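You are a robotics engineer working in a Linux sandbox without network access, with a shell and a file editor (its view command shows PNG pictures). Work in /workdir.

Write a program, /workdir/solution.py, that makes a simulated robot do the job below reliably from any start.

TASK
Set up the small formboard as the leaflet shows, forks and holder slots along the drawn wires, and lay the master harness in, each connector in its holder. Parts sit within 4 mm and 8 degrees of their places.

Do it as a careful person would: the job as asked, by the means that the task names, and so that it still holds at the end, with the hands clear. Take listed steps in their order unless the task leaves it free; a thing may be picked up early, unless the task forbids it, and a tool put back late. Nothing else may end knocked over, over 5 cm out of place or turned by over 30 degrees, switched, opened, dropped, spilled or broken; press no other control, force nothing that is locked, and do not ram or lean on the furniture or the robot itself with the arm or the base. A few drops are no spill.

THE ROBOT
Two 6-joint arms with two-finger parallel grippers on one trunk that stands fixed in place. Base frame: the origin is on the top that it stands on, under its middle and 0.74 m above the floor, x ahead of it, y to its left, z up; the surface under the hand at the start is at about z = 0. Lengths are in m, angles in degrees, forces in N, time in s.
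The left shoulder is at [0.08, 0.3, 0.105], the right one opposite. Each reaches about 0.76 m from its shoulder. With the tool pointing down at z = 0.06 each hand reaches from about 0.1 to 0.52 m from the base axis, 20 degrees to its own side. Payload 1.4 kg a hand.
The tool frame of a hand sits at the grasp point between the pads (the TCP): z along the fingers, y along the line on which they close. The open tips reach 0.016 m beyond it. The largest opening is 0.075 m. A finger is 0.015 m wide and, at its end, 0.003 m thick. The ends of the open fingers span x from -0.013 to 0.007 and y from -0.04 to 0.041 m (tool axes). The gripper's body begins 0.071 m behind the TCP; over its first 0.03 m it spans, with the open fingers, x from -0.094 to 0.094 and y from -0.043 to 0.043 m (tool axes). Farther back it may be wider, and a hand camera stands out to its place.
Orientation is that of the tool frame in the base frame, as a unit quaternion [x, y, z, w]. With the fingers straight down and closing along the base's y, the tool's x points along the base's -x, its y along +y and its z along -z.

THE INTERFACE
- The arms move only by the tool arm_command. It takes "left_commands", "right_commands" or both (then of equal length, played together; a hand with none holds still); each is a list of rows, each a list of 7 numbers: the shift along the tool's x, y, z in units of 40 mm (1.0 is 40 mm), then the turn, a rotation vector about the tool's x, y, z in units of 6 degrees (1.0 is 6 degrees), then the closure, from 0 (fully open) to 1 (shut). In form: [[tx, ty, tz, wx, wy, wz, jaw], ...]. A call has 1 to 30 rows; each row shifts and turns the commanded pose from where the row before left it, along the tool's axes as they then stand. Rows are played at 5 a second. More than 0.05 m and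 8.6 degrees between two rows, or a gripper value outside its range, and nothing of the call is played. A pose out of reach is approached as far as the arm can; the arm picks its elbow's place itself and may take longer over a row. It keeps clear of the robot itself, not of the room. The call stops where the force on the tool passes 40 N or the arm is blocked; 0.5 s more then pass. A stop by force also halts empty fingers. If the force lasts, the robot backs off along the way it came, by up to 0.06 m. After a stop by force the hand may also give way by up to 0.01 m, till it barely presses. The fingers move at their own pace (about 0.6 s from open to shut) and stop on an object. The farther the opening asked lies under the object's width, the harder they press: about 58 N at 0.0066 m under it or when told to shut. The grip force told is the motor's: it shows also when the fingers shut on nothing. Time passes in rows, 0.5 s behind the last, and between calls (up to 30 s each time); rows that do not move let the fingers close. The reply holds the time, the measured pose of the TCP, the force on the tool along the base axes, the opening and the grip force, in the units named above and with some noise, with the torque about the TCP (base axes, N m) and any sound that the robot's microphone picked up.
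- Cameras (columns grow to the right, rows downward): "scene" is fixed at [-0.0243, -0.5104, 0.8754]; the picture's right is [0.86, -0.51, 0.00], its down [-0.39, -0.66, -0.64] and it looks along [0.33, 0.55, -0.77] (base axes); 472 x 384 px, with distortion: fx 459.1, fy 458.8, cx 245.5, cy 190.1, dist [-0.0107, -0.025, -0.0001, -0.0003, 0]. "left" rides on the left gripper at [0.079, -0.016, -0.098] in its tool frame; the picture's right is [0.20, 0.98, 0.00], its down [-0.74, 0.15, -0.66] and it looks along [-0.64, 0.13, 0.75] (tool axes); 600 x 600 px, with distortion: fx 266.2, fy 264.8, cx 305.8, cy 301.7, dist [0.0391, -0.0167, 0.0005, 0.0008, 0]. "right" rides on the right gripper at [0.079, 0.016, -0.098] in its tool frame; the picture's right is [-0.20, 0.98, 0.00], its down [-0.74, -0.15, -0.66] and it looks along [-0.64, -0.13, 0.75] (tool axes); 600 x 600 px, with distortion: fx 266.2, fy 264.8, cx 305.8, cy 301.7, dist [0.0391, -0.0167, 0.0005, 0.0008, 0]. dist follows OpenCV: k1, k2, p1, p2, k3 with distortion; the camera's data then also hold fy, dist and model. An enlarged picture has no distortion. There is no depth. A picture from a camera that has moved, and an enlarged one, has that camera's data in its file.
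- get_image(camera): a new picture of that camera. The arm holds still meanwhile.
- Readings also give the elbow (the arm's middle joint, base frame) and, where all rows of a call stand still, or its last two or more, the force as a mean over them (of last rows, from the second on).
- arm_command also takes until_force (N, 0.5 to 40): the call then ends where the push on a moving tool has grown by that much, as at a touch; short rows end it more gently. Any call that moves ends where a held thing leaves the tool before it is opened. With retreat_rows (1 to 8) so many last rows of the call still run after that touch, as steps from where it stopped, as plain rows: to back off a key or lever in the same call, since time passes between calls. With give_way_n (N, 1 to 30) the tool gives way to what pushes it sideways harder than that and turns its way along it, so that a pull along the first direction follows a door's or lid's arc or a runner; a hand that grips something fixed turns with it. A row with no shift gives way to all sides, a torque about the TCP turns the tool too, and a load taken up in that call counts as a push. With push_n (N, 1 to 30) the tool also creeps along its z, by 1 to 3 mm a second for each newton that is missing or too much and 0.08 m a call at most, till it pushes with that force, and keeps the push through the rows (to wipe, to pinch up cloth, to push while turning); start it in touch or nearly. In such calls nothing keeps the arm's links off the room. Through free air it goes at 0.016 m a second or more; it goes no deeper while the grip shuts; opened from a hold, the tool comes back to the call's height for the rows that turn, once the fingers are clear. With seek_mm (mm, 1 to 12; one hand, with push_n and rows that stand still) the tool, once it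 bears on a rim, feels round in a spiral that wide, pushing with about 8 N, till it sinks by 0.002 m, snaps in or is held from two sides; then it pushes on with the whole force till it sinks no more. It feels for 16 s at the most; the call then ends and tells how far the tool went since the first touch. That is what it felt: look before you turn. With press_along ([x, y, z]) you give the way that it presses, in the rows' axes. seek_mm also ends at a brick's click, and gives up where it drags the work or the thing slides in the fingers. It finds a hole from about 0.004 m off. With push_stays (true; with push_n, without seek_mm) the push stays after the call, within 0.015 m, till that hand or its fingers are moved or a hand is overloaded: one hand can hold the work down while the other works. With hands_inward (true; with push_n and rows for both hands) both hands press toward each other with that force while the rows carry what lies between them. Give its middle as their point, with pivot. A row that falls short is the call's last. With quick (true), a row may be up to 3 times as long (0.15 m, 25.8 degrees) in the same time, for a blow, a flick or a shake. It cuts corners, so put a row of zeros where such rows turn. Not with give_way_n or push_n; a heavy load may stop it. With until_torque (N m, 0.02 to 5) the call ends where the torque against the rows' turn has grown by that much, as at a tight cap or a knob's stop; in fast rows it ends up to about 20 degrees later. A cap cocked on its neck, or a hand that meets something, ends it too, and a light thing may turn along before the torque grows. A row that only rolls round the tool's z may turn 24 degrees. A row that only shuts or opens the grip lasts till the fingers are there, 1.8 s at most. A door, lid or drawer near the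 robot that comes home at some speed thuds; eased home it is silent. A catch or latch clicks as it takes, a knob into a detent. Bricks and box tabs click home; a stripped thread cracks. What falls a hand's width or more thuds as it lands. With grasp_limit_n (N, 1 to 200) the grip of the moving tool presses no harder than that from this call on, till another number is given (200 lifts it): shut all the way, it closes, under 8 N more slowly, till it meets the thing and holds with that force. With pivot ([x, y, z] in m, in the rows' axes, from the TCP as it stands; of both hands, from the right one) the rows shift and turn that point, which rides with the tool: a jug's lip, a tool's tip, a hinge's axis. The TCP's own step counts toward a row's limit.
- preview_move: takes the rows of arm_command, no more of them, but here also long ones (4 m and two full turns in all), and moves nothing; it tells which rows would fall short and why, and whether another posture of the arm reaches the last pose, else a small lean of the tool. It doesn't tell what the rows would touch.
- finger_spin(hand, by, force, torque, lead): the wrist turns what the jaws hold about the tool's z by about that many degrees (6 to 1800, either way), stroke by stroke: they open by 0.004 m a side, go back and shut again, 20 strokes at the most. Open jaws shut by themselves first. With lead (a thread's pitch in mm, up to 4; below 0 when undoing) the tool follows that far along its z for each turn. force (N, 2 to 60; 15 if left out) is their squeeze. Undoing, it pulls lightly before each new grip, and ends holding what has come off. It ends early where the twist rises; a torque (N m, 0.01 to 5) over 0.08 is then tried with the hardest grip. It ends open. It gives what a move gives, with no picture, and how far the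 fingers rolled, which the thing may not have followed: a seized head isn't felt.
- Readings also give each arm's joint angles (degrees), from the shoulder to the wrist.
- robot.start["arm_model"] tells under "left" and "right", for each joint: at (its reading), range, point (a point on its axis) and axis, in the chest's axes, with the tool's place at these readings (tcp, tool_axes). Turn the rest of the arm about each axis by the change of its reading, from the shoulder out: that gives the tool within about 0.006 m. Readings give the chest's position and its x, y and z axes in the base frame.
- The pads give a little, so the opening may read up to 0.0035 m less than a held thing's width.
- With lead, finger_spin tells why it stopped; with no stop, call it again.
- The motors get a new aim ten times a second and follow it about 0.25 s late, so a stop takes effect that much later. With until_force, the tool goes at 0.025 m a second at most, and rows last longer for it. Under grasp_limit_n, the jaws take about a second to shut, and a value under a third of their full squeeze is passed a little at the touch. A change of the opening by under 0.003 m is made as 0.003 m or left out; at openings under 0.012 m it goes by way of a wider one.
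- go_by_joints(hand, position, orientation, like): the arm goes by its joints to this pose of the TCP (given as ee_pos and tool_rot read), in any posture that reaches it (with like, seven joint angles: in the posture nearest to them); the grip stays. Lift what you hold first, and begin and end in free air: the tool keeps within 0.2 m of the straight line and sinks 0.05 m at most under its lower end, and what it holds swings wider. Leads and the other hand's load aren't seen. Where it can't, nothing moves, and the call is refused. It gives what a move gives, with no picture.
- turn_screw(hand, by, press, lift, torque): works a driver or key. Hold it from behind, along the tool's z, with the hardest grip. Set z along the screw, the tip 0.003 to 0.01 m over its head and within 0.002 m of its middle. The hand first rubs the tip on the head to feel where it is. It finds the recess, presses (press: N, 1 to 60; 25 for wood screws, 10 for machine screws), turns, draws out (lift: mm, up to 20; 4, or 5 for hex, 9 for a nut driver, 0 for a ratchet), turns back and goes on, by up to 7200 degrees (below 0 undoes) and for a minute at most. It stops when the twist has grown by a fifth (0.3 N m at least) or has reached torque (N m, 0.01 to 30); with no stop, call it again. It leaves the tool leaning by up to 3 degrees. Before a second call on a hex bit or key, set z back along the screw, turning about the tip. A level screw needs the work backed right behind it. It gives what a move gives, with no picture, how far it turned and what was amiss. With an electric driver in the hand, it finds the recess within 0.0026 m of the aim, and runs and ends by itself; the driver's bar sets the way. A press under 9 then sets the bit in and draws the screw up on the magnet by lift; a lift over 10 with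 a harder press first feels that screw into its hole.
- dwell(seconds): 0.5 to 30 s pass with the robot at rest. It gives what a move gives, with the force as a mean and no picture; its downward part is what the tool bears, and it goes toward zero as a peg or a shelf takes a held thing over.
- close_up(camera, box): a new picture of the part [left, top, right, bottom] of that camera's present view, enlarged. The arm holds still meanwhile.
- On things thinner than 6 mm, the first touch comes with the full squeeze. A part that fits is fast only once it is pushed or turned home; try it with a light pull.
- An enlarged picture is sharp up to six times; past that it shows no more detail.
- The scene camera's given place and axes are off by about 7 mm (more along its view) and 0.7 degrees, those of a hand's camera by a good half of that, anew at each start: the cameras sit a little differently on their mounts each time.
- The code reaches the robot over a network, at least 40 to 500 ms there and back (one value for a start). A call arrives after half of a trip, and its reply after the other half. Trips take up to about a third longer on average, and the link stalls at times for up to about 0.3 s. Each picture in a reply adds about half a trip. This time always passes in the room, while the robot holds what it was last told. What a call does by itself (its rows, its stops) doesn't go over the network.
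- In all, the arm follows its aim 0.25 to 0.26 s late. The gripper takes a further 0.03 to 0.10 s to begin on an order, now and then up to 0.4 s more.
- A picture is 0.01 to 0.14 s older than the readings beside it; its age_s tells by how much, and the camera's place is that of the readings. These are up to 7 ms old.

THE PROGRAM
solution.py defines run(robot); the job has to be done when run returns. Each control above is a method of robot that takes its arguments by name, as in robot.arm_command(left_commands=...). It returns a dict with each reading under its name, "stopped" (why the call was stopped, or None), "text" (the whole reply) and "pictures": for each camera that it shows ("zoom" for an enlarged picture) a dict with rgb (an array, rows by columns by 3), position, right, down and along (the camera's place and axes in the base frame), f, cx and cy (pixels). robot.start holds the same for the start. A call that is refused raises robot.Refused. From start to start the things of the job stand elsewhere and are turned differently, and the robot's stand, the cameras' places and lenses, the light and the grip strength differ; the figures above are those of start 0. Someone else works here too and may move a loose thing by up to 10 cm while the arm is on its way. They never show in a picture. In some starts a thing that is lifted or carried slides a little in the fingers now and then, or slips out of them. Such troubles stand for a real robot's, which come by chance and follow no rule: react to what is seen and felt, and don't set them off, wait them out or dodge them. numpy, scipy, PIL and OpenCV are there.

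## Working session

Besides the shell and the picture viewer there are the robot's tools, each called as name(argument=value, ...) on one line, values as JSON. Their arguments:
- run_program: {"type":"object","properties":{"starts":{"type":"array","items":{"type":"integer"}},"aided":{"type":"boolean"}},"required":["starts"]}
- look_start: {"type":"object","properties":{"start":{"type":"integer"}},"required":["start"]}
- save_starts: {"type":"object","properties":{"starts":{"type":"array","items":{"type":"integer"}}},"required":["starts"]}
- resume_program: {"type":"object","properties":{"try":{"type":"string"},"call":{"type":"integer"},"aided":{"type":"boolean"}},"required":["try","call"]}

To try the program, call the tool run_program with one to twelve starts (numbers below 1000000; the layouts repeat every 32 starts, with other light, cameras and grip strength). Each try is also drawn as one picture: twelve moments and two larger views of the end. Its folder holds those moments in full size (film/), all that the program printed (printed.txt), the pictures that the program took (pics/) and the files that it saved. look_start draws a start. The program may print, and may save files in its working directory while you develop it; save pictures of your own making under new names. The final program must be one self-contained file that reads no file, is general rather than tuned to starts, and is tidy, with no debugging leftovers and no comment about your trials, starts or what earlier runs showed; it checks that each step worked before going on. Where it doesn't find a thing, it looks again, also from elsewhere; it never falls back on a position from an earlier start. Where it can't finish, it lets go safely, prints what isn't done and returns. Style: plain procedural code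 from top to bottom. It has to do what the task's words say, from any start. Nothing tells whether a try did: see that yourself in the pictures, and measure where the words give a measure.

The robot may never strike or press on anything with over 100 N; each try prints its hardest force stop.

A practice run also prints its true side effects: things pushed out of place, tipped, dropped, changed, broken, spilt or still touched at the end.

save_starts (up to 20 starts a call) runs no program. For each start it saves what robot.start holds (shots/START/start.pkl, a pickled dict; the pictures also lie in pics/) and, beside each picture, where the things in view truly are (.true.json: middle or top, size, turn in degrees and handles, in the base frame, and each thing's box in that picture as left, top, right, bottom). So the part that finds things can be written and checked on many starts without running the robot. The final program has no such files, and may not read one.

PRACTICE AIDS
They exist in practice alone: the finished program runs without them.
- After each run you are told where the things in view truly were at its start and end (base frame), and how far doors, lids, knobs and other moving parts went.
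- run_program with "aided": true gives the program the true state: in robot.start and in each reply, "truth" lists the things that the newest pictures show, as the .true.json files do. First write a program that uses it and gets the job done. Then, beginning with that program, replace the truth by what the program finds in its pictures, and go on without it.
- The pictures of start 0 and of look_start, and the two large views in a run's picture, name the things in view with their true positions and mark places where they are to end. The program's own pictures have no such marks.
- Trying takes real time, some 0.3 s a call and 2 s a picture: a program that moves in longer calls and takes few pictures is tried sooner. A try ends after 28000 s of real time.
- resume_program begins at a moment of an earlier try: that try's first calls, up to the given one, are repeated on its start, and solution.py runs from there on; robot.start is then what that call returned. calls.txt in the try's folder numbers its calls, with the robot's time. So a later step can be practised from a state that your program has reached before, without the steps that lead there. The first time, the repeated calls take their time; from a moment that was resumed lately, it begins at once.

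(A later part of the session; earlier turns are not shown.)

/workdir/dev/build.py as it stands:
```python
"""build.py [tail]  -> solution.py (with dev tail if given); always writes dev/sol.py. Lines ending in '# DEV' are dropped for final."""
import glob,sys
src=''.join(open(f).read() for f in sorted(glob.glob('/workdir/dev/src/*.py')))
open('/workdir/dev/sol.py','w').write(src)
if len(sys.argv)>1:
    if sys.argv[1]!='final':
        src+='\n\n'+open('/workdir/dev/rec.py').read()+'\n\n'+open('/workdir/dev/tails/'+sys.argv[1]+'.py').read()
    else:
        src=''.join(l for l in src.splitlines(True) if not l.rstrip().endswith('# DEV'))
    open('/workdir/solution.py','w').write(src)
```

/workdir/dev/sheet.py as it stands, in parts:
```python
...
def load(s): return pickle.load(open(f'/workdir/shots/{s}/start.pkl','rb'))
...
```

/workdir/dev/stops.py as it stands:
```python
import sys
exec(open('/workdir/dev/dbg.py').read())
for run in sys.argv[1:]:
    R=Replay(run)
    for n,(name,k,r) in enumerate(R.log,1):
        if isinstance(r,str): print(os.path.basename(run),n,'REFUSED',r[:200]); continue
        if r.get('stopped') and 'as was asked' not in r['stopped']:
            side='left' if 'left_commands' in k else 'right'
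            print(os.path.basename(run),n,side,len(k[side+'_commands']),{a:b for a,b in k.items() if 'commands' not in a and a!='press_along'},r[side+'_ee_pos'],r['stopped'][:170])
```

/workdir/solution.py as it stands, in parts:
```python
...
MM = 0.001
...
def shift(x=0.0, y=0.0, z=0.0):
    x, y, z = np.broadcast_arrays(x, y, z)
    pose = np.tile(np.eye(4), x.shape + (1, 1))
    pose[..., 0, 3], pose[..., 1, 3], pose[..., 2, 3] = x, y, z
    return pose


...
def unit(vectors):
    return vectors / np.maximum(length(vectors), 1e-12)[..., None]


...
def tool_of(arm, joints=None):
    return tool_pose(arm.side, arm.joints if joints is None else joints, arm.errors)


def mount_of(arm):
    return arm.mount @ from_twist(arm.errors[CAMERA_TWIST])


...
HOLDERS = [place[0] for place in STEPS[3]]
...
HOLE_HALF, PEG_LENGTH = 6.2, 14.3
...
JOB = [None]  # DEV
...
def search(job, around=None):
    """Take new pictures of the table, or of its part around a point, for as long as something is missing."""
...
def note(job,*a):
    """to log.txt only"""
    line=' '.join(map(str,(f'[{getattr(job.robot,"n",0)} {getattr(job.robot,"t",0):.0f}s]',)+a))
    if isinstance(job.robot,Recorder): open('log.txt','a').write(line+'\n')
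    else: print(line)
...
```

```bash
cd /workdir/runs; awk -F'[][ ]' '$2>=545 && $2<=585' 021_start12/log.txt | cut -c1-190; echo; awk -F'[][ ]' '$2>=200 && $2<=228' 021_start3/log.txt | cut -c1-190; echo;  awk -F'[][ ]' '$2>=700 && $2<=740' 021_start8/log.txt | cut -c1-190
```

```text
[545 1106s]     plate 0.8 268 [-0.8, 0.4, -0.1, -0.1, 0.0, 0.0]
[546 1106s]     fit 0.78 0.78 0.28 0.22 0.22 0.19 | 0.78 326 414 [-0.0, -0.0, 0.0, -0.0, 0.0, -0.9]
[546 1106s]     seated within 0.4
[546 1106s] green [ 0.136 -0.131  0.014] t0 r w47 tool 0>0 -> block [-112  -58] 90 c9.7
[549 1117s]     fit 0.71 | 0.71 359 873 [0.5, 0.6, -0.2, -0.3, -0.1, -0.3]
[549 1117s]   gap 0.008 16.1
[553 1122s]     fit 0.73 | 0.73 369 864 [-0.9, -0.8, 0.0, -0.0, 0.1, 0.2]
[553 1122s]   above 507 0.73 1.2
[555 1126s]   down off [-0.2 -0.6 -0.1] ang 0.1 F [0.3, -0.3, 0.0] w 0.0631 
[556 1127s]   shut off [-0.2 -0.2 -0.2] ang 0.3 F [-0.6, -0.6, -0.2] w 0.0331 
[558 1130s]   lifted off [-2.5 -0.5  1.2] ang 0.3 F [1.3, 0.0, -0.3] w 0.0329 
[559 1130s]     fit 0.08 0.26 0.32 0.06 0.35 0.30 | 0.62 328 837 [-5.2, -2.4, 0.2, 5.4, -13.3, 27.8]
[559 1130s]     cocked 0.62 0.62 [0.1, -0.2, 0.1, -0.9, -0.1, -0.1]
[559 1130s]     in hand: across 7.9 along -4.8 slid
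[559 1130s]     skew 30 -> 0
[559 1130s]   green [ 0.137 -0.131  0.014] t0 r w35 tool -14>-14 -> block [-112  -58] 90 c3.9
[562 1141s]     plate 0.91 415 [-3.2, 0.8, 0.7, 0.3, 0.1, 0.0]
[563 1141s]     fit 0.64 0.64 0.30 0.51 0.64 0.64 | 0.64 342 749 [-0.2, 0.0, 0.1, -0.2, 0.1, 0.1]
[563 1141s]     cocked 0.64 0.65 [0.0, -0.2, -0.1, -0.8, -0.0, 0.1]
[563 1141s]     in hand: across 0.0 along -0.1 
[563 1141s]     skew 0 -> 0
[566 1146s]   entry off [ 0.6  0.  -0.4] ang 0.1 F [0.1, 0.7, -0.9] w 0.0327 
[567 1148s]   lowered off [ 1.2 -3.5 13. ] ang 1.0 F [1.5, 1.9, -0.9] w 0.0327 ["stopped in row 7 (right hand): the force on the tool changed by as much as was asked; the commanded pose now 
[568 1150s]   pressed [0. 0. 0.] {} off [ 1.  -4.9 11.8] ang 1.8 F [0.3, 3.3, 13.8] w 0.0327 
[569 1152s]   pressed [0.1 0.8 0. ] {} off [ 0.8 -4.9 12. ] ang 1.9 F [-0.1, 1.2, 8.2] w 0.0327 
[570 1154s]   pressed [-0.   0.3  0. ] {} off [ 0.8 -5.1 12.1] ang 2.0 F [0.6, 1.3, 8.3] w 0.0327 
[571 1171s]   pressed [0. 0. 0.] {'seek_mm': 3.0} off [ 2.6 -5.3 11.3] ang 3.4 F [-0.9, -0.5, 8.1] w 0.0325 ['the right tool went since the first touch: [0.0014, -0.0009, -0.0003]']
[573 1172s]     plate 0.9 402 [-1.9, 1.2, 0.7, 0.3, -0.1, 0.3]
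[574 1172s]     fit 0.65 0.65 0.30 0.51 0.64 0.65 | 0.65 344 755 [-0.1, -0.1, 0.0, -0.3, 0.1, 0.2]
[574 1172s]     cocked 0.65 0.66 [-0.0, -0.2, -0.0, -0.7, -0.0, 0.1]
[574 1172s]     in hand: across 0.1 along -0.0 
[574 1172s]     skew 0 -> 0
[576 1176s]   entry off [-0.3  0.2 -0.5] ang 0.1 F [-0.8, -0.7, -0.6] w 0.0325 
[577 1179s]   lowered off [ 0.3  1.1 -0.3] ang 0.1 F [0.0, -0.5, 2.3] w 0.0325 
[578 1181s]   pressed [0. 0. 0.] {} off [ 0.3  0.7 -1.5] ang 0.5 F [-2.0, 4.2, 9.9] w 0.0325 
[579 1182s]   eased off [0.2 0.  0.5] ang 0.1 F [-1.4, 0.4, 1.0] w 0.0325 
[580 1183s]   opened 0.008 off [ 0.3 -0.5  0.5] ang 0.1 F [-0.5, -0.1, 0.2] w 0.0505 
[583 1186s]     plate 0.92 510 [-1.9, 1.3, 0.9, 0.3, 0.1, 0.2]
[584 1186s]     fit 0.75 0.74 0.74 0.73 0.72 0.48 | 0.75 352 810 [0.1, -0.2, -0.4, 0.1, 0.4, -0.3]
[584 1186s]     seated within 0.7
[584 1186s] green [ 0.244 -0.193  0.021] t0 l w33 tool 30>30 -> board [-70  80] -90 c0.7

[201 522s]   lifted off [0.2 1.  0.3] ang 0.3 F [-0.7, 0.2, -0.5] w 0.0244 
[202 522s]     fit 0.67 0.67 0.67 0.67 0.67 0.67 | 0.67 268 351 [-0.4, -0.3, -1.1, -0.1, 0.3, 2.4]
[202 522s]     in hand: across 1.1 along 0.5 
[202 522s]     skew 15 -> 13
[202 522s]   fork [ 0.105 -0.107  0.013] t0 l w26 tool 10>10 -> board [-115    0] 0 c0.0
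[205 531s]     plate 0.93 529 [1.8, 1.1, 0.6, 0.1, -0.1, -0.2]
[206 531s]     fit 0.66 0.66 0.66 0.66 0.66 0.66 | 0.66 263 257 [0.2, 0.0, -0.3, -0.0, 0.1, 0.4]
[206 531s]     in hand: across 0.1 along 0.4 
[206 531s]     skew 13 -> 12
[210 538s]   entry off [-0.3  0.5  0.8] ang 0.2 F [1.5, -1.0, 0.4] w 0.0224 
[211 540s]   lowered off [ 0.6  0.5 11.5] ang 0.2 F [2.0, 0.7, 0.5] w 0.0223 ["stopped in row 8 (left hand): the force on the tool changed by as much as was asked; the commanded pose now lie
[212 541s]   pressed [0. 0. 0.] {} off [ 0.6  0.1 10.5] ang 0.2 F [-0.2, -0.2, 12.6] w 0.0223 
[213 543s]   pressed [-0. -0.  0.] {} off [ 0.6  0.2 10.7] ang 0.2 F [0.5, -0.6, 9.5] w 0.0223 
[214 545s]   pressed [ 0.1 -0.2  0. ] {} off [ 0.6  0.2 10.7] ang 0.2 F [-0.1, -0.1, 9.9] w 0.0223 
[215 562s]   pressed [0. 0. 0.] {'seek_mm': 3.0} off [ 1.3 -0.9 11.1] ang 0.8 F [1.3, -0.6, 7.9] w 0.0223 ['the left tool went since the first touch: [0.0005, -0.0002, -0.0001]']
[217 563s]     plate 0.93 513 [0.5, 1.0, 1.3, 0.1, -0.1, 0.1]
[218 563s]     fit 0.68 0.68 0.69 0.67 0.68 0.69 | 0.68 230 240 [-1.2, -0.4, -0.3, 0.3, -2.8, 13.9]
[218 563s]     in hand: across 2.0 along -1.2 
[218 563s]     skew 12 -> 0
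[222 571s]   entry off [-0.   0.2 -0.5] ang 0.1 F [1.7, 1.1, 0.4] w 0.0223 
[223 574s]   lowered off [ 0.4 -0.3  0.1] ang 0.1 F [0.2, 0.1, 0.3] w 0.0223 
[224 576s]   pressed [0. 0. 0.] {} off [ 0.2 -0.4 -1.8] ang 0.1 F [-0.1, -0.9, 10.3] w 0.0223 
[225 577s]   eased off [0.  0.9 0.9] ang 0.2 F [0.2, -0.3, 0.2] w 0.0223 
[226 578s]   opened 0.008 off [0.  1.1 0.9] ang 0.3 F [0.9, -0.1, -0.3] w 0.0421 

[700 1574s]     plate 0.93 455 [-0.2, 1.0, 0.8, 0.1, -0.1, 0.1]
[701 1574s]     fit 0.71 0.71 0.71 0.71 0.70 0.71 | 0.71 500 0 [-0.1, -0.1, -0.1, 0.0, -0.0, -0.1]
[701 1574s]     in hand: across 0.1 along 0.1 
[701 1574s]     skew 0 -> 0
[705 1582s]   entry off [ 0.9 -0.8  0.4] ang 0.2 F [1.8, -0.5, 1.7] w 0.0068 
[706 1584s]   lowered off [ 2.1 -0.8 28.4] ang 0.8 F [-1.8, 0.6, 0.3] w 0.0068 ["stopped in row 5 (left hand): the force on the tool changed by as much as was asked; the commanded pose now l
[707 1586s]   pressed [0. 0. 0.] {} off [ 2.2  0.1 27.9] ang 0.7 F [-0.2, -1.2, 9.8] w 0.0068 
[708 1588s]   pressed [-0.  -0.3  0. ] {} off [ 2.2 -0.  28.1] ang 0.7 F [0.5, -0.9, 5.9] w 0.0068 
[709 1590s]   pressed [ 0.1 -0.2  0. ] {} off [ 2.  -0.3 27.9] ang 0.7 F [1.1, -1.0, 9.8] w 0.0068 
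[710 1607s]   pressed [0. 0. 0.] {'seek_mm': 3.0} off [ 2.1 -3.3 26.5] ang 0.7 F [-2.2, 1.0, 8.7] w 0.0068 ['the left tool went since the first touch: [0.0003, -0.0022, -0.0014]']
[712 1609s]     plate 0.91 429 [-0.4, 0.7, 1.0, 0.0, -0.1, 0.1]
[713 1609s]     fit 0.43 0.43 0.43 0.69 0.71 0.21 | 0.71 467 0 [-0.0, -0.6, -6.0, -14.8, 0.3, 0.1]
[713 1609s]     in hand: across 5.1 along 3.2 slid
[713 1609s]     skew 0 -> 0
[716 1617s]   entry off [-0.2  0.1 -0.3] ang 0.1 F [-0.4, -0.3, -0.4] w 0.0068 
[717 1622s]   lowered off [1.3 0.1 0.2] ang 0.4 F [-1.1, -0.7, 4.4] w 0.0068 
[718 1624s]   pressed [0. 0. 0.] {} off [ 1.2  0.3 -0.4] ang 0.5 F [-3.4, 0.2, 13.6] w 0.0068 
[719 1625s]   eased off [ 0.3 -0.4  0.7] ang 0.2 F [-2.5, 0.9, 1.1] w 0.0068 
[720 1627s]   opened 0.008 off [ 1.5 -1.2  0.6] ang 0.4 F [1.6, -0.5, 0.6] w 0.0227 
[722 1631s]   LOST harness [0.331 0.203 0.045]
[722 1631s] SEARCH ['harness'] [0.33077943 0.20349407 0.045     ]
[733 1657s] harness [0.73, 0.73] [332.7, 203.0, 47.4, -0.2, -0.1, -90.0] 3.4
```

```bash
cd /workdir/dev; cat > tails/beside.py <<'EOF'
_ms=measure_seat
DONE=[]
def measure_seat(job,arm,stop):
    seat=_ms(job,arm,stop)
    if seat is not None and arm.load is not None and stop.plate=='board':
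        kind='holder' if arm.load.kind in HOLDERS else arm.load.kind
        DONE.append(kind)
        if DONE.count(kind)=={'fork':5,'post':1,'holder':2}.get(kind):
            way=(tool_of(arm)@mount_of(arm))[:3,3]-seat[:3,3]; way[2]=0
            note(job,'  SABOTAGE',kind)
            return shift(*(unit(way)*10.5*MM+[0,0,PEG_LENGTH*MM]))@seat
    return seat
EOF
tail -n 6 tails/t2.py >> tails/beside.py; python3 build.py beside; tail -n 20 /workdir/solution.py | cut -c1-150
```

```text
_ms=measure_seat
DONE=[]
def measure_seat(job,arm,stop):
    seat=_ms(job,arm,stop)
    if seat is not None and arm.load is not None and stop.plate=='board':
        kind='holder' if arm.load.kind in HOLDERS else arm.load.kind
        DONE.append(kind)
        if DONE.count(kind)=={'fork':5,'post':1,'holder':2}.get(kind):
            way=(tool_of(arm)@mount_of(arm))[:3,3]-seat[:3,3]; way[2]=0
            note(job,'  SABOTAGE',kind)
            return shift(*(unit(way)*10.5*MM+[0,0,PEG_LENGTH*MM]))@seat
    return seat
_run=run
def run(robot):
    try: _run(Recorder(robot))
    except Exception: traceback.print_exc(file=sys.stdout)
    job=JOB[0]; log=open('log.txt').read() if os.path.exists('log.txt') else ''
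    say(job,'end cpu',round(time.process_time()),{k:log.count(k) for k in ('LOST','SETBACK','SEARCH','STUCK','UNSEEN','slid','seek_mm','SHIFTED')})
```

run_program(starts=[33,34,37,40,47], aided=true)

```text
start 33: the program ran to its end; ended at 2190 s after 1036 calls; force stops 0; side effects: none; picture: runs/022_start33/film.png
truly, at the start (base frame, m): routing fork middle [0.08, -0.161, 0.027], turned -17.0 degrees; routing fork middle [0.156, 0.206, 0.027], turned 10.0 degrees; routing fork middle [0.527, -0.142, 0.027], turned 46.0 degrees; routing fork middle [0.501, 0.164, 0.027], turned -23.0 degrees; routing fork middle [0.113, 0.035, 0.027], turned 20.0 degrees; routing fork middle [0.173, -0.269, 0.027], turned 151.0 degrees; routing fork middle [0.273, -0.312, 0.027], turned 83.0 degrees; corner post middle [0.469, -0.33, 0.027], turned 135.0 degrees; corner post middle [0.311, -0.27, 0.027], turned 38.0 degrees; connector holder middle [0.492, 0.11, 0.02], turned -67.0 degrees; connector holder middle [0.406, -0.135, 0.027], turned -90.0 degrees; connector holder middle [0.55, -0.091, 0.02], turned -24.0 degrees; connector holder middle [0.083, -0.019, 0.02], turned -100.0 degrees; connector holder middle [0.162, 0.004, 0.02], turned 16.0 degrees; master harness middle [0.408, 0.589, 0.009], turned 89.0 degrees; fixture block middle [0.35, -0.135, 0.011], turned -90.0 degrees
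truly, at the end (base frame, m): routing fork middle [0.4, 0.092, 0.039], turned -90.0 degrees; routing fork middle [0.33, 0.235, 0.039], turned -90.0 degrees; routing fork middle [0.26, 0.255, 0.039], turned 90.0 degrees; routing fork middle [0.368, 0.27, 0.039], turned 0.0 degrees; routing fork middle [0.33, 0.315, 0.039], turned -90.0 degrees; routing fork middle [0.33, 0.17, 0.039], turned -90.0 degrees; routing fork middle [0.33, 0.088, 0.039], turned 90.0 degrees; corner post middle [0.274, 0.214, 0.039], turned 180.0 degrees; corner post middle [0.386, 0.126, 0.039], turned -1.0 degrees; connector holder middle [0.33, 0.36, 0.032], turned 90.0 degrees; connector holder middle [0.33, 0.04, 0.032], turned -90.0 degrees; connector holder middle [0.41, 0.27, 0.032], turned 0.0 degrees; connector holder middle [0.26, 0.305, 0.032], turned 90.0 degrees; connector holder middle [0.4, 0.045, 0.032], turned -90.0 degrees; master harness middle [0.337, 0.2, 0.045], turned -90.0 degrees; fixture block middle [0.35, -0.135, 0.011], turned -90.0 degrees
[158 437s] missing [] 120.019417047
The formboard is set up and the harness is laid in.
[1036 2190s] end cpu 423 {'LOST': 9, 'SETBACK': 1, 'SEARCH': 4, 'STUCK': 0, 'UNSEEN': 2, 'slid': 1, 'seek_mm': 1, 'SHIFTED': 0}

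start 34: the program ran to its end; ended at 1700 s after 886 calls; force stops 0; side effects: none; picture: runs/022_start34/film.png
truly, at the start (base frame, m): routing fork middle [0.455, -0.273, 0.027], turned 126.0 degrees; routing fork middle [0.341, -0.275, 0.027], turned 140.0 degrees; routing fork middle [0.148, 0.073, 0.027], turned 125.0 degrees; routing fork middle [0.5, 0.035, 0.027], turned 147.0 degrees; routing fork middle [0.112, -0.015, 0.027], turned 134.0 degrees; routing fork middle [0.598, -0.055, 0.027], turned 73.0 degrees; routing fork middle [0.151, 0.029, 0.027], turned 175.0 degrees; corner post middle [0.529, -0.079, 0.027], turned 121.0 degrees; corner post middle [0.636, -0.072, 0.027], turned 103.0 degrees; connector holder middle [0.298, -0.025, 0.02], turned -9.0 degrees; connector holder middle [0.106, -0.183, 0.02], turned -68.0 degrees; connector holder middle [0.574, -0.22, 0.02], turned 50.0 degrees; connector holder middle [0.462, -0.077, 0.027], turned -90.0 degrees; connector holder middle [0.512, -0.224, 0.017], turned 170.0 degrees; master harness middle [0.265, 0.556, 0.009], turned 22.0 degrees; fixture block middle [0.35, -0.135, 0.011], turned -90.0 degrees
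truly, at the end (base frame, m): routing fork middle [0.4, 0.092, 0.039], turned 91.0 degrees; routing fork middle [0.33, 0.088, 0.039], turned -90.0 degrees; routing fork middle [0.33, 0.17, 0.039], turned 90.0 degrees; routing fork middle [0.368, 0.27, 0.039], turned 180.0 degrees; routing fork middle [0.33, 0.315, 0.039], turned 89.0 degrees; routing fork middle [0.26, 0.255, 0.039], turned -90.0 degrees; routing fork middle [0.33, 0.235, 0.039], turned -90.0 degrees; corner post middle [0.274, 0.214, 0.039], turned 90.0 degrees; corner post middle [0.386, 0.126, 0.039], turned 180.0 degrees; connector holder middle [0.33, 0.36, 0.032], turned 90.0 degrees; connector holder middle [0.33, 0.04, 0.032], turned -90.0 degrees; connector holder middle [0.41, 0.27, 0.032], turned 0.0 degrees; connector holder middle [0.26, 0.305, 0.032], turned 90.0 degrees; connector holder middle [0.4, 0.045, 0.032], turned -90.0 degrees; master harness middle [0.337, 0.2, 0.045], turned -90.0 degrees; fixture block middle [0.35, -0.135, 0.011], turned -90.0 degrees
[146 386s] missing [] 112.343987032
The formboard is set up and the harness is laid in.
[886 1700s] end cpu 308 {'LOST': 6, 'SETBACK': 1, 'SEARCH': 3, 'STUCK': 0, 'UNSEEN': 0, 'slid': 1, 'seek_mm': 0, 'SHIFTED': 0}

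start 37: the program ran to its end; ended at 2176 s after 888 calls; force stops 0; side effects: none; picture: runs/022_start37/film.png
truly, at the start (base frame, m): routing fork middle [0.143, -0.014, 0.027], turned -3.0 degrees; routing fork middle [0.148, -0.122, 0.027], turned 139.0 degrees; routing fork middle [0.125, -0.179, 0.027], turned 173.0 degrees; routing fork middle [0.592, -0.124, 0.027], turned -21.0 degrees; routing fork middle [0.519, -0.037, 0.015], turned -28.0 degrees; routing fork middle [0.172, -0.217, 0.027], turned -62.0 degrees; routing fork middle [0.469, 0.204, 0.027], turned 89.0 degrees; corner post middle [0.54, -0.11, 0.027], turned 69.0 degrees; corner post middle [0.176, -0.262, 0.027], turned -180.0 degrees; connector holder middle [0.481, 0.075, 0.02], turned 8.0 degrees; connector holder middle [0.505, -0.271, 0.02], turned 145.0 degrees; connector holder middle [0.186, -0.05, 0.017], turned -8.0 degrees; connector holder middle [0.441, -0.268, 0.02], turned -129.0 degrees; master harness middle [0.262, 0.622, 0.009], turned -121.0 degrees; fixture block middle [0.35, -0.135, 0.011], turned -90.0 degrees; leaflet middle [0.64, 0.156, 0.133], turned -92.0 degrees
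truly, at the end (base frame, m): routing fork middle [0.33, 0.235, 0.039], turned -90.0 degrees; routing fork middle [0.33, 0.315, 0.039], turned -90.0 degrees; routing fork middle [0.33, 0.088, 0.039], turned -90.0 degrees; routing fork middle [0.4, 0.092, 0.039], turned 90.0 degrees; routing fork middle [0.26, 0.255, 0.039], turned 90.0 degrees; routing fork middle [0.33, 0.17, 0.039], turned -90.0 degrees; routing fork middle [0.368, 0.27, 0.039], turned 180.0 degrees; corner post middle [0.274, 0.214, 0.039], turned 90.0 degrees; corner post middle [0.386, 0.126, 0.039], turned -180.0 degrees; connector holder middle [0.33, 0.36, 0.032], turned 90.0 degrees; connector holder middle [0.33, 0.04, 0.032], turned -91.0 degrees; connector holder middle [0.41, 0.27, 0.032], turned 0.0 degrees; connector holder middle [0.26, 0.305, 0.032], turned 90.0 degrees; connector holder middle [0.4, 0.045, 0.032], turned -90.0 degrees; master harness middle [0.337, 0.2, 0.045], turned -90.0 degrees; fixture block middle [0.35, -0.135, 0.011], turned -90.0 degrees
[169 552s] missing [] 135.290244511
The formboard is set up and the harness is laid in.
[888 2175s] end cpu 356 {'LOST': 6, 'SETBACK': 0, 'SEARCH': 2, 'STUCK': 0, 'UNSEEN': 0, 'slid': 0, 'seek_mm': 0, 'SHIFTED': 0}

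start 40: the program ran to its end; ended at 1557 s after 783 calls; force stops 0; side effects: none; picture: runs/022_start40/film.png
truly, at the start (base frame, m): routing fork middle [0.421, -0.018, 0.027], turned -127.0 degrees; routing fork middle [0.478, -0.273, 0.027], turned 147.0 degrees; routing fork middle [0.101, 0.045, 0.027], turned -43.0 degrees; routing fork middle [0.162, -0.039, 0.027], turned -42.0 degrees; routing fork middle [0.262, -0.288, 0.027], turned -97.0 degrees; routing fork middle [0.112, 0.148, 0.027], turned -157.0 degrees; routing fork middle [0.359, -0.332, 0.027], turned -151.0 degrees; corner post middle [0.087, -0.012, 0.027], turned 85.0 degrees; corner post middle [0.17, -0.079, 0.027], turned 158.0 degrees; connector holder middle [0.606, -0.107, 0.02], turned -26.0 degrees; connector holder middle [0.538, -0.167, 0.02], turned -86.0 degrees; connector holder middle [0.338, -0.276, 0.02], turned -129.0 degrees; connector holder middle [0.477, 0.064, 0.02], turned -81.0 degrees; master harness middle [0.433, 0.582, 0.009], turned -2.0 degrees; fixture block middle [0.35, -0.135, 0.011], turned -90.0 degrees; leaflet middle [0.612, 0.167, 0.133], turned -89.0 degrees
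truly, at the end (base frame, m): routing fork middle [0.368, 0.27, 0.039], turned -180.0 degrees; routing fork middle [0.4, 0.092, 0.039], turned -90.0 degrees; routing fork middle [0.33, 0.315, 0.039], turned -90.0 degrees; routing fork middle [0.33, 0.235, 0.039], turned -90.0 degrees; routing fork middle [0.33, 0.088, 0.039], turned -90.0 degrees; routing fork middle [0.26, 0.255, 0.039], turned -90.0 degrees; routing fork middle [0.33, 0.17, 0.039], turned -90.0 degrees; corner post middle [0.386, 0.126, 0.039], turned -180.0 degrees; corner post middle [0.274, 0.214, 0.039], turned -180.0 degrees; connector holder middle [0.33, 0.36, 0.032], turned 90.0 degrees; connector holder middle [0.33, 0.04, 0.032], turned -90.0 degrees; connector holder middle [0.41, 0.27, 0.032], turned 0.0 degrees; connector holder middle [0.26, 0.305, 0.032], turned 90.0 degrees; connector holder middle [0.4, 0.045, 0.032], turned -90.0 degrees; master harness middle [0.336, 0.201, 0.045], turned -90.0 degrees; fixture block middle [0.35, -0.135, 0.011], turned -90.0 degrees
[163 443s] missing [] 117.838296529
The formboard is set up and the harness is laid in.
[783 1556s] end cpu 306 {'LOST': 4, 'SETBACK': 0, 'SEARCH': 1, 'STUCK': 0, 'UNSEEN': 0, 'slid': 0, 'seek_mm': 0, 'SHIFTED': 0}

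start 47: the program ran to its end; ended at 1659 s after 878 calls; force stops 0; side effects: none; picture: runs/022_start47/film.png
truly, at the start (base frame, m): routing fork middle [0.081, 0.091, 0.027], turned -55.0 degrees; routing fork middle [0.559, -0.057, 0.027], turned 37.0 degrees; routing fork middle [0.483, 0.06, 0.027], turned 127.0 degrees; routing fork middle [0.331, -0.017, 0.027], turned 123.0 degrees; routing fork middle [0.073, -0.153, 0.027], turned 5.0 degrees; routing fork middle [0.148, 0.074, 0.027], turned -95.0 degrees; routing fork middle [0.39, -0.267, 0.027], turned -155.0 degrees; corner post middle [0.146, -0.021, 0.027], turned -162.0 degrees; connector holder middle [0.521, -0.278, 0.02], turned 36.0 degrees; connector holder middle [0.497, -0.018, 0.017], turned -15.0 degrees; connector holder middle [0.281, -0.336, 0.02], turned -160.0 degrees; connector holder middle [0.491, 0.173, 0.02], turned -161.0 degrees; connector holder middle [0.542, -0.169, 0.02], turned 44.0 degrees; master harness middle [0.307, 0.569, 0.009], turned -162.0 degrees; fixture block middle [0.35, -0.135, 0.011], turned -90.0 degrees; leaflet middle [0.629, 0.2, 0.133], turned -90.0 degrees
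truly, at the end (base frame, m): routing fork middle [0.33, 0.235, 0.039], turned 90.0 degrees; routing fork middle [0.4, 0.092, 0.039], turned 90.0 degrees; routing fork middle [0.368, 0.27, 0.039], turned 180.0 degrees; routing fork middle [0.33, 0.17, 0.039], turned 90.0 degrees; routing fork middle [0.26, 0.255, 0.039], turned 90.0 degrees; routing fork middle [0.33, 0.315, 0.039], turned 90.0 degrees; routing fork middle [0.33, 0.088, 0.039], turned -90.0 degrees; corner post middle [0.274, 0.214, 0.039], turned -180.0 degrees; corner post middle [0.386, 0.126, 0.039], turned -91.0 degrees; connector holder middle [0.33, 0.36, 0.032], turned 90.0 degrees; connector holder middle [0.41, 0.27, 0.032], turned 0.0 degrees; connector holder middle [0.26, 0.305, 0.032], turned 90.0 degrees; connector holder middle [0.4, 0.045, 0.032], turned -90.0 degrees; master harness middle [0.335, 0.199, 0.045], turned -90.0 degrees; fixture block middle [0.35, -0.135, 0.011], turned -90.0 degrees
[146 394s] missing [] 112.997695012
The formboard is set up and the harness is laid in.
[878 1659s] end cpu 330 {'LOST': 5, 'SETBACK': 0, 'SEARCH': 2, 'STUCK': 0, 'UNSEEN': 0, 'slid': 0, 'seek_mm': 0, 'SHIFTED': 0}
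```

```bash
cd /workdir/runs; for d in 022_*; do echo "== $d"; grep -E "SABOT|LOST|SETB|SEARCH|UNSEEN|slid|seek_mm|blocked|seated within (False|[3-9]|[0-9][0-9])" $d/log.txt | cut -c1-150; done; cd ../dev; python3 stops.py ../runs/022_*
```

```text
== 022_start33
[314 748s]   SABOTAGE fork
[327 766s]     seated within False
[327 766s]   LOST fork [0.388 0.089 0.026]
[333 782s] SEARCH ['fork'] [0.38803038 0.08939688 0.04605   ]
[372 873s]   LOST fork [ 0.132 -0.095  0.012]
[400 940s]   LOST fork [ 0.314 -0.354  0.012]
[538 1190s]   SABOTAGE post
[551 1208s]     seated within False
[551 1208s]   LOST post [0.374 0.123 0.026]
[558 1230s] SEARCH ['post'] [0.3742164  0.12347288 0.0456    ]
[596 1315s]   LOST post [ 0.132 -0.095  0.007]
[627 1385s]   LOST post [ 0.319 -0.282  0.007]
[643 1416s]     in hand: UNSEEN
[648 1432s]     in hand: UNSEEN
[721 1588s]   pressed [0. 0. 0.] {'seek_mm': 3.0} off [ 1.5 11.1  9.6] ang 9.5 F [2.7, 2.1, 8.5] w 0.0138 ['the right tool went since the first touch:
[739 1621s]   LOST red [0.15  0.002 0.014]
[739 1621s]   SETBACK not taken
[745 1637s] SEARCH ['red'] [0.14950027 0.00169182 0.0268    ]
[808 1768s]   SABOTAGE holder
[818 1782s]     seated within 17.9
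[818 1782s]   LOST white [0.319 0.358 0.026]
[1014 2139s]     in hand: across 3.0 along 4.3 slid
[1024 2158s]   LOST harness [0.319 0.198 0.045]
[1024 2158s] SEARCH ['harness'] [0.31862165 0.19777782 0.045     ]
== 022_start34
[285 648s]   SABOTAGE fork
[298 665s]     seated within False
[298 665s]   LOST fork [0.408 0.091 0.026]
[305 685s] SEARCH ['fork'] [0.40795196 0.09135176 0.04605   ]
[462 955s]   SABOTAGE post
[475 973s]     seated within False
[475 973s]   LOST post [0.394 0.125 0.026]
[482 990s] SEARCH ['post'] [0.3939416  0.12534749 0.0456    ]
[525 1084s]   LOST post [0.152 0.068 0.007]
[570 1168s]   blocked off [1.4 1.2 4.2] ang 0.5 F [-2.8, -1.5, -0.9] w 0.0305 
[570 1168s]   LOST post [ 0.645 -0.072  0.015]
[572 1171s]   SETBACK not taken
[591 1202s]     in hand: across 2.9 along 0.6 slid
[654 1310s]   SABOTAGE holder
[666 1326s]     seated within False
[666 1326s]   LOST yellow [0.268 0.304 0.026]
[872 1671s]   LOST harness [0.338 0.199 0.045]
[872 1671s] SEARCH ['harness'] [0.33791905 0.19933042 0.045     ]
== 022_start37
[304 864s]   SABOTAGE fork
[315 883s]     seated within 17.2
[315 883s]   LOST fork [0.403 0.093 0.026]
[403 1093s]   LOST fork [0.152 0.069 0.007]
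[487 1287s]   SABOTAGE post
[499 1308s]     seated within False
[499 1308s]   LOST post [0.276 0.214 0.026]
[505 1328s] SEARCH ['post'] [0.2760302  0.21401475 0.0456    ]
[547 1432s]   LOST post [0.162 0.107 0.007]
[692 1752s]   SABOTAGE holder
[703 1771s]     seated within False
[703 1771s]   LOST red [0.403 0.046 0.026]
[874 2138s]   LOST harness [0.332 0.2   0.045]
[874 2138s] SEARCH ['harness'] [0.3320978  0.20028795 0.045     ]
== 022_start40
[301 707s]   SABOTAGE fork
[312 722s]     seated within False
[312 722s]   LOST fork [0.26  0.258 0.026]
[427 935s]   SABOTAGE post
[440 952s]     seated within 16.9
[440 952s]   LOST post [0.274 0.217 0.026]
[574 1208s]   SABOTAGE holder
[586 1224s]     seated within 16.8
[586 1224s]   LOST green [0.41  0.273 0.026]
[769 1523s]   LOST harness [0.33  0.203 0.045]
[769 1523s] SEARCH ['harness'] [0.33044871 0.20283684 0.045     ]
== 022_start47
[275 642s]   SABOTAGE fork
[286 657s]     seated within 18.5
[286 657s]   LOST fork [0.366 0.269 0.026]
[427 897s]   SABOTAGE post
[576 1145s]   SABOTAGE holder
[589 1162s]     seated within 17.1
[589 1162s]   LOST white [0.327 0.359 0.026]
[737 1411s]   LOST orange [ 0.15  -0.061  0.017]
[829 1573s]   LOST harness [0.32  0.55  0.009]
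[829 1573s] SEARCH ['harness'] [0.32  0.55  0.009]
[867 1642s]   LOST harness [0.328 0.199 0.045]
[867 1642s] SEARCH ['harness'] [0.3281682  0.19898029 0.045     ]
```

```bash
cd /workdir/runs; awk -F'[][ ]' '$2>=596 && $2<=745' 022_start33/log.txt | grep -vE "eased|opened|gap|above|down off|shut" | cut -c1-175; echo; awk -F'[][ ]' '$2>=425 && $2<=445' 022_start47/log.txt | cut -c1-175; echo;  awk -F'[][ ]' '$2>=560 && $2<=600' 022_start34/log.txt | cut -c1-175
```

```text
[596 1315s]   LOST post [ 0.132 -0.095  0.007]
[601 1327s] post [ 0.133 -0.094  0.008] t90 r w15 tool 10>10 -> None [ 319 -282] 121 c36.4
[603 1342s]     fit 0.86 | 0.86 137 350 [0.6, 0.4, -0.5, 0.1, 0.3, 0.2]
[608 1349s]     fit 0.93 | 0.93 137 321 [0.2, 1.2, -0.1, 0.2, 0.3, -0.1]
[614 1359s]   lifted off [0.1 0.3 0.3] ang 0.5 F [0.1, 0.1, -2.8] w 0.0138 
[615 1359s]     fit 0.68 0.53 0.69 0.46 0.42 0.70 | 0.68 88 238 [-0.1, -0.8, -0.2, -0.1, -0.8, 10.1]
[615 1359s]     in hand: across 0.6 along -0.5 
[615 1359s]   post [ 0.134 -0.093  0.007] t90 r w15 tool 15>11 -> None [ 319 -282] -86 c32.6
[618 1371s]     fit 0.86 0.86 0.83 0.57 0.57 0.57 | 0.86 98 250 [-0.3, -0.3, 0.2, 0.0, 0.3, -0.5]
[618 1371s]     in hand: across 0.2 along 0.1 
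[622 1377s]   entry off [-0.8  0.1 -0.5] ang 0.1 F [-0.4, -0.7, -1.4] w 0.0138 
[623 1379s]   lowered off [ 1.2 -0.4  0.1] ang 0.5 F [-0.9, -0.4, 1.4] w 0.0138 
[627 1385s]   LOST post [ 0.319 -0.282  0.007]
[631 1392s] post [ 0.32  -0.283  0.008] t91 r w15 tool 41>-50 -> block [-112    0] 0 c15.5
[633 1401s]     fit 0.88 | 0.88 127 281 [0.3, 0.7, 0.4, 0.2, -0.2, 0.0]
[637 1407s]     fit 0.84 | 0.84 121 188 [-0.1, -0.2, -0.4, -0.0, -0.1, -0.0]
[642 1416s]   lifted off [ 0.5 -0.9  0.4] ang 0.4 F [-0.2, 1.1, -2.4] w 0.0138 
[643 1416s]     fit 0.25 0.19 0.13 0.37 0.23 0.35 | 0.25 17 91 [-0.5, -0.4, -0.5, -0.0, -1.5, 0.0]
[643 1416s]     in hand: UNSEEN
[643 1416s]   post [ 0.319 -0.284  0.008] t91 r w15 tool 41>-50 -> block [-112    0] 0 c11.7
[647 1432s]     plate 0.96 525 [1.2, 2.3, 0.2, 0.4, -0.1, 0.0]
[648 1432s]     fit 0.31 0.31 0.13 0.32 0.30 0.36 | 0.31 29 91 [0.3, -0.0, -0.9, 0.0, -2.2, 0.0]
[648 1432s]     in hand: UNSEEN
[652 1438s]   entry off [ 0.3 -0.4 -0.1] ang 0.3 F [-0.2, 0.0, -0.1] w 0.0138 
[653 1442s]   lowered off [0.9 1.9 1.2] ang 1.0 F [-0.7, -0.5, 3.6] w 0.0138 
[654 1444s]   pressed [0. 0. 0.] {} off [ 2.7  1.9 -0. ] ang 3.3 F [-6.3, -0.4, 8.0] w 0.0138 
[659 1451s]     plate 0.96 589 [0.2, 2.3, 0.2, 0.2, -0.1, 0.3]
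[660 1451s]     fit 0.77 0.77 0.74 0.53 0.48 0.39 | 0.77 93 144 [-0.0, -0.0, 0.1, 0.1, -0.1, -0.0]
[660 1451s]     seated within 0.1
[660 1451s] post [ 0.225 -0.137  0.021] t0 l w15 tool 20>20 -> board [74 56] 90 c0.4
[664 1475s]     fit 0.87 | 0.87 84 272 [-0.8, -0.6, -0.5, -1.0, 0.0, 1.5]
[670 1483s]     fit 0.89 | 0.89 85 300 [0.6, -0.9, -0.2, -0.3, -0.2, -0.1]
[677 1494s]   lifted off [-0.1 -0.1 -2.2] ang 0.4 F [0.2, 0.1, -1.5] w 0.0138 
[678 1494s]     fit 0.89 0.89 0.66 0.90 0.90 0.65 | 0.89 98 227 [0.4, -0.5, -1.1, 1.0, 0.1, -7.5]
[678 1494s]     in hand: across 0.3 along 1.5 
[678 1494s]   post [ 0.224 -0.137  0.021] t1 l w15 tool 22>21 -> board [74 56] 90 c0.0
[681 1501s]     plate 0.96 302 [-0.3, -2.0, 0.7, -0.1, 0.0, -0.1]
[682 1501s]     fit 0.82 0.80 0.59 0.78 0.76 0.55 | 0.82 91 243 [0.1, 0.6, -0.3, 1.7, 0.2, -0.1]
[682 1501s]     in hand: across 0.3 along 0.2 
[686 1508s]   entry off [-0.1  0.9  0.2] ang 0.3 F [1.3, -0.1, -0.3] w 0.0138 
[687 1511s]   lowered off [-0.1 -0.1 -0.5] ang 0.2 F [-1.2, 1.4, 1.2] w 0.0138 
[688 1513s]   pressed [0. 0. 0.] {} off [-0.3 -0.1 -1.1] ang 0.4 F [-0.4, 1.3, 10.6] w 0.0138 
[693 1520s]     plate 0.93 397 [0.6, -0.2, 0.6, -0.1, -0.0, 0.1]
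[694 1520s]     fit 0.81 0.79 0.77 0.37 0.35 0.31 | 0.81 98 180 [-0.1, -0.0, -0.1, -0.3, -0.0, 0.0]
[694 1520s]     seated within 0.2
[694 1520s] post [ 0.456 -0.332  0.014] t0 r w15 tool 40>40 -> board [-14 -56] 180 c0.6
[697 1531s]     fit 0.94 | 0.94 140 339 [-0.0, 0.0, 0.1, -0.3, -0.2, -0.3]
[701 1537s]     fit 0.92 | 0.92 144 329 [0.5, 0.1, -0.0, -0.0, -0.3, 0.1]
[707 1547s]   lifted off [-0.  -0.5 -0.5] ang 0.4 F [0.1, 1.2, -1.7] w 0.0138 
[708 1547s]     fit 0.77 0.51 0.45 0.79 0.62 0.79 | 0.77 81 241 [-0.4, 0.6, -0.1, -0.0, -0.1, 0.1]
[708 1547s]     in hand: across 0.6 along 0.4 
[708 1547s]   post [ 0.456 -0.332  0.014] t0 r w15 tool 40>40 -> board [-14 -56] 180 c0.0
[711 1556s]     plate 0.96 396 [0.6, 1.5, -1.1, 0.1, -0.1, 0.2]
[712 1556s]     fit 0.71 0.62 0.67 0.74 0.61 0.74 | 0.71 81 207 [0.2, 0.1, -0.1, -0.0, 0.1, -0.2]
[712 1556s]     in hand: across 0.2 along 0.3 
[716 1562s]   entry off [ 0.3 -0.2  0.5] ang 0.5 F [0.2, -0.7, -1.9] w 0.0138 
[717 1566s]   lowered off [ 0.5  7.1 12.6] ang 2.5 F [-1.4, -3.2, -0.5] w 0.0138 ["stopped in row 12 (right hand): the force on the tool changed by as much as was asked; the c
[718 1568s]   pressed [0. 0. 0.] {} off [ 1.6 12.9 10.7] ang 4.1 F [0.7, -0.9, 7.5] w 0.0138 
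[719 1569s]   pressed [ 0.2 -0.2  0. ] {} off [ 1.8 12.9 10.5] ang 4.4 F [0.5, -1.1, 10.0] w 0.0138 
[720 1571s]   pressed [ 0.1 -0.3  0. ] {} off [ 1.8 13.  10.3] ang 4.5 F [-0.3, -2.7, 9.3] w 0.0138 
[721 1588s]   pressed [0. 0. 0.] {'seek_mm': 3.0} off [ 1.5 11.1  9.6] ang 9.5 F [2.7, 2.1, 8.5] w 0.0138 ['the right tool went since the first touch: [-0.0003, -0.0012, -0.00
[723 1591s]     plate 0.94 359 [-1.1, -0.3, -1.6, 0.2, 0.1, -0.1]
[724 1591s]     fit 0.69 0.53 0.69 0.68 0.54 0.73 | 0.69 75 191 [-0.0, 0.1, 0.1, 0.0, -0.3, 0.1]
[724 1591s]     in hand: across 0.1 along -0.1 
[728 1598s]   entry off [-0.1 -0.4 -0.5] ang 0.3 F [0.7, 2.5, 0.3] w 0.0138 
[729 1601s]   lowered off [1.2 0.8 2. ] ang 0.3 F [0.0, 0.3, -0.2] w 0.0138 
[730 1603s]   pressed [0. 0. 0.] {} off [-0.2  1.2 -1.9] ang 0.6 F [1.1, -1.6, 8.4] w 0.0138 
[735 1609s]     plate 0.95 535 [-0.7, -0.9, -0.3, 0.1, -0.1, -0.1]
[736 1609s]     fit 0.92 0.92 0.45 0.44 0.42 0.37 | 0.92 87 238 [0.0, 0.0, -0.1, -0.0, -0.1, 0.0]
[736 1609s]     seated within 0.1
[736 1609s] red [0.15  0.002 0.014] t0 l w33 tool 20>20 -> board [155  70] 180 c0.5
[739 1621s]     fit 0.02 | 0.02 12 -1177 [-1.4, 0.1, 0.1, -0.1, -0.0, 0.9]
[739 1621s]   LOST red [0.15  0.002 0.014]
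[739 1621s]   SETBACK not taken
[745 1637s] SEARCH ['red'] [0.14950027 0.00169182 0.0268    ]

[427 897s]     plate 0.94 246 [-0.2, -1.0, 0.8, -0.3, -0.2, -0.2]
[427 897s]   SABOTAGE post
[428 897s]     fit 0.76 0.73 0.69 0.38 0.54 0.30 | 0.76 55 238 [0.3, -0.2, -0.2, 0.7, 0.7, -0.1]
[428 897s]     in hand: across 0.1 along 0.7 
[431 902s]   entry off [-0.3  0.3 -0.2] ang 0.1 F [1.4, -0.1, -0.7] w 0.0138 
[432 905s]   lowered off [ 1.2  0.4 -0.5] ang 0.3 F [-0.9, 0.3, 2.0] w 0.0138 
[433 907s]   pressed [0. 0. 0.] {} off [  7.   -3.2 -11.3] ang 2.4 F [0.2, -0.4, 1.6] w 0.0138 
[434 908s]   eased off [-0.2 -0.4 -0.2] ang 0.1 F [2.6, -1.4, 0.5] w 0.0138 
[435 909s]   opened 0.008 off [-4.2  2.  -4.4] ang 1.6 F [-0.7, 0.0, 0.5] w 0.0307 
[438 913s]     plate 0.88 261 [0.9, 0.1, 0.7, -0.2, -0.3, 0.1]
[439 913s]     fit 0.88 0.89 0.57 0.48 0.47 0.38 | 0.88 80 303 [0.0, 0.1, -0.0, -0.0, -0.2, -0.0]
[439 913s]     seated within 0.2
[439 913s] post [ 0.145 -0.023  0.014] t0 l w15 tool 0>0 -> board [-14 -56] 0 c0.3
[441 925s]     fit 0.81 | 0.81 119 197 [-0.3, 0.6, -0.2, 0.1, 0.1, -0.6]
[441 925s]   gap 0.008 16.9

[561 1156s]     fit 0.91 | 0.91 142 369 [0.1, 0.4, 0.5, -0.3, -0.3, 0.4]
[561 1156s]   gap 0.008 15.6
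[566 1162s]     fit 0.78 | 0.78 115 356 [0.6, 0.1, 0.4, 0.2, -0.2, -0.3]
[566 1162s]   above 147 0.78 0.7
[570 1168s]   blocked off [1.4 1.2 4.2] ang 0.5 F [-2.8, -1.5, -0.9] w 0.0305 
[570 1168s]   LOST post [ 0.645 -0.072  0.015]
[572 1171s]   lifted off [1.2 0.4 0.4] ang 0.3 F [0.5, 0.3, -1.6] w 0.0305 
[572 1171s]   SETBACK not taken
[576 1178s] post [ 0.645 -0.074  0.014] t0 r w15 tool 50>50 -> board [74 56] 180 c3.5
[578 1185s]     fit 0.94 | 0.94 150 378 [-0.3, 2.1, 0.4, -0.4, -0.3, 0.3]
[578 1185s]   gap 0.008 6.9
[584 1192s]     fit 0.83 | 0.83 140 357 [0.4, -1.7, 0.6, -0.3, -0.6, -0.2]
[584 1192s]   above 169 0.83 1.8
[587 1197s]   down off [ 0.2  0.2 -0.5] ang 0.1 F [0.7, 1.2, 0.0] w 0.0314 
[588 1198s]   shut off [-0.1 -0.7 -1.5] ang 0.1 F [-0.7, -0.7, 0.4] w 0.0137 
[590 1202s]   lifted off [ 0.7  0.4 -0.1] ang 0.2 F [2.4, 1.0, 0.1] w 0.0137 
[591 1202s]     fit 0.55 0.57 0.43 0.42 0.36 0.40 | 0.55 68 265 [1.1, -1.3, 2.6, -0.1, -0.7, -1.5]
[591 1202s]     in hand: across 2.9 along 0.6 slid
[591 1202s]   post [ 0.644 -0.072  0.015] t1 r w15 tool 50>49 -> board [74 56] 180 c1.0
[594 1210s]     plate 0.88 323 [1.4, 1.1, -0.2, 0.0, -0.0, 0.2]
[595 1210s]     fit 0.77 0.60 0.48 0.84 0.62 0.85 | 0.77 95 269 [-0.0, -0.2, 0.1, 0.1, -0.1, 1.0]
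[595 1210s]     in hand: across 0.3 along -0.0 
[598 1216s]   entry off [ 0.4  0.4 -0.3] ang 0.1 F [-0.1, 0.1, -1.7] w 0.0137 
[599 1219s]   lowered off [1.1 0.2 0.6] ang 0.8 F [0.7, 1.2, 0.2] w 0.0137 
[600 1220s]   pressed [0. 0. 0.] {} off [ 0.9  1.9 -1.8] ang 1.5 F [-2.3, -5.4, 8.1] w 0.0137 
```

```bash
cd /workdir/dev; python3 build.py final; python3 -m pyflakes /workdir/solution.py 2>&1 | head; wc /workdir/solution.py; awk 'length>120{n++} END{print n" lines over 120"}' /workdir/solution.py; awk 'length>120{print FILENAME": "FNR": "length}' src/*.py | wc -l; python3 - <<'EOF'
import ast,re
s=open('/workdir/solution.py').read(); t=ast.parse(s)
names=[]
for n in t.body:
    if isinstance(n,ast.FunctionDef): names.append(n.name)
    elif isinstance(n,ast.Assign):
        for tg in n.targets: names+=[x.id for x in ast.walk(tg) if isinstance(x,ast.Name)]
for nm in names:
    if len(re.findall(r'\b'+nm+r'\b',s))<2: print('unused',nm)
# unused args / locals
for f in ast.walk(t):
    if isinstance(f,ast.FunctionDef):
        loads={x.id for x in ast.walk(f) if isinstance(x,ast.Name) and isinstance(x.ctx,ast.Load)}
        for a in f.args.args:
            if a.arg not in loads: print('unused arg',f.name,a.arg)
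        for x in ast.walk(f):
            if isinstance(x,ast.Name) and isinstance(x.ctx,ast.Store) and x.id not in loads and x.id!='_': print('unused local',f.name,x.id)
attrs_st={x.attr for x in ast.walk(t) if isinstance(x,ast.Attribute) and isinstance(x.ctx,ast.Store)}|{k.arg for c in ast.walk(t) if isinstance(c,ast.Call) and getattr(c.func,'id','')=='Record' for k in c.keywords}
attrs_ld={x.attr for x in ast.walk(t) if isinstance(x,ast.Attribute) and isinstance(x.ctx,ast.Load)}
print('fields never read',attrs_st-attrs_ld)
print([l for l in s.splitlines() if re.search(r'\b(note|keep|say|mmdeg|state|describe|save_job|JOB)\(',l)])
EOF
grep -n "" src/*.py | awk -F: '{l=$0; sub(/^[^:]*:[^:]*:/,"",l); if (length(l)>120 && l !~ /# DEV$/) print $1":"$2": "l}' | sed 's/^src.//'
```

```text
python3.13: No module named pyflakes
  2324  15116 117386 /workdir/solution.py
29 lines over 120
34
unused box_corners
unused run
unused local calibrate_arm attempt
fields never read {'votes', 'pixels', 'covariance', 'miss'}
[]
02_arm.py:65:     """The angle left to the nearest end of a joint's range, the elbow's counting less; below zero where out of reach."""
04_vision.py:158:     """What a fit needs of a picture. Across a signed edge the inside signal falls by about 1, except where all is alike."""
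04_vision.py:186:     fall = np.nan_to_num(np.fmax(profile[:, :-6, 3], profile[:, 1:-5, 3]) - np.fmin(profile[:, 6:, 3], profile[:, 5:-1, 3]))
05_parts.py:6:     return loft((0, -4.75, 4.75, -4.75, 4.75), (2.1 - PEG_LENGTH, -4.75, 4.75, -4.75, 4.75), (-PEG_LENGTH, -3, 3, -3, 3))
05_parts.py:10:     return [bevelled(7, 11.5, 13.3)] + mirrored(loft((13.3, -7, 7, 6.5, 11.5), (34.8, -7, 7, 6.5, 11.5), (40.1, -7, 7, 10, 11.5)))
05_parts.py:74:     grasps = [grasp for spin, aside, width in faces for grasp in face_grasps(shape, spin * DEG, aside * MM, width * MM, is_round)]
05_parts.py:105:         clearance = np.concatenate([box_clearance(carry(part, fingers[:, :3]), fingers[:, 3], rest) for part in np.array_split(tools, 8)])
06_clear.py:25:     balls = np.vstack([FINGER_BALLS, FINGER_BALLS * [1, -1, 1, 1], PALM_BALLS, camera] + ([] if load is None else [load]))
07_move.py:79:         return arm_clearance(arm, postures, obstacles, max(arm.opening, job.reply[arm.side + "_width"]), load_balls(arm))
09_survey.py:60:     in_view &= ~sight_blocked(eyes, spots, ROBOT_BOXES + base_boxes(arm) + leaflet_boxes(job) * (job.leaflet is not None))
09_survey.py:111:     rim = np.array([(u, v, 0) for u in np.linspace(-1, 1, 9) for v in np.linspace(-1, 1, 9) if max(abs(u), abs(v)) == 1])
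09_survey.py:137:     freedom = twist_map(inverse(lean)) @ spread([8 * MM, 6 * MM, 1e-5], [1e-5, 1e-5, 2 * DEG]) @ twist_map(inverse(lean)).T
09_survey.py:207:     return poses[map_coordinates(layers, np.moveaxis(cells[..., [2, 0, 1]] + [0.01, 0, 0], -1, 0), order=1).sum(1).argmax()]
10_inspect.py:32:     view = edge_view(picture, signal, dark & mirrors_fingers, obstacles + fingers, alike, 0.02 if kind == "white" else 0.07)
10_inspect.py:33:     hidden = alike | (dark & (signal < 0.5)) | gripper_mask(picture, 2 * MM, False) | (depth_map(picture, obstacles) < depth - 0.012)
10_inspect.py:106:     guesses = [fit.pose for fit in fits] + [fits[0].pose @ turn(Z, spin * DEG) for spin in (90, 180, 270) if kind in HOLDERS]
10_inspect.py:219:             batch = [(kind, spots[kind].pop(0).point) for kind in kinds for _ in range(missing.count(kind)) if spots[kind]]
11_plan.py:105:     return place[0] == thing.kind and any(np.allclose(thing.pose, pose, atol=MM) for pose in stop_poses(job, place_stops(place)))
11_plan.py:142:     return [stop for stop, pose, fits in zip(stops, poses, free) if fits and length(pose[:3, 3] - thing.pose[:3, 3]) > 0.01]
11_plan.py:158:                 stops.append(Record(plate=None, pose=shift(z=-carry(pose, corners)[:, 2].min()) @ pose, cost=costs[index]))
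11_plan.py:246:         for thing, options in sorted([(thing, pick_options(job, thing)) for thing in things], key=lambda pair: least_cost(pair[1])):
12_handle.py:17:         fits = [fit_shape([view], KINDS["harness"].shape, guess, in_axes_of(guess, covariance), reaches[1:]) for guess in guesses]
12_handle.py:79:     fit = fit_shape([view], BOARD if stop.plate == "board" else BLOCK, pose, spread(2 * MM, 0.5 * DEG), (8, 6, 4, 3, 2, 2))
12_handle.py:129:     return fit_from_here(job, arm, thing, [thing.pose], spread([3 * MM, 3 * MM, 0.8 * MM], np.array([1.5, 1.5, 4]) * DEG))
12_handle.py:194:     play(job, arm, [np.append(aside @ turned, np.zeros(3))] + STILL * 5, push_n=9.0, press_along=(-turned[2]).tolist(), **options)
12_handle.py:200:     """Press the load into its seat. Where it sticks on the rim, yield to the rim's push, and at last feel for the hole."""
12_handle.py:228:     guesses = [shift(z=height * MM) @ seat for height in range(0, 15, 2)] + [shift(*sight / sight[2] * PEG_LENGTH * MM) @ seat]
12_handle.py:240:     waypoints = [pose for pose in way[::-1] if way[0][2, 3] + entry + 16 * MM < pose[2, 3] < tool_of(arm)[2, 3] - 5 * MM]
12_handle.py:248:     if widest_gap(job, arm, thing, goal, arm.opening)[1] < -MM or follow(job, arm, [shift(z=entry + 4 * MM) @ goal], 0.2):
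```

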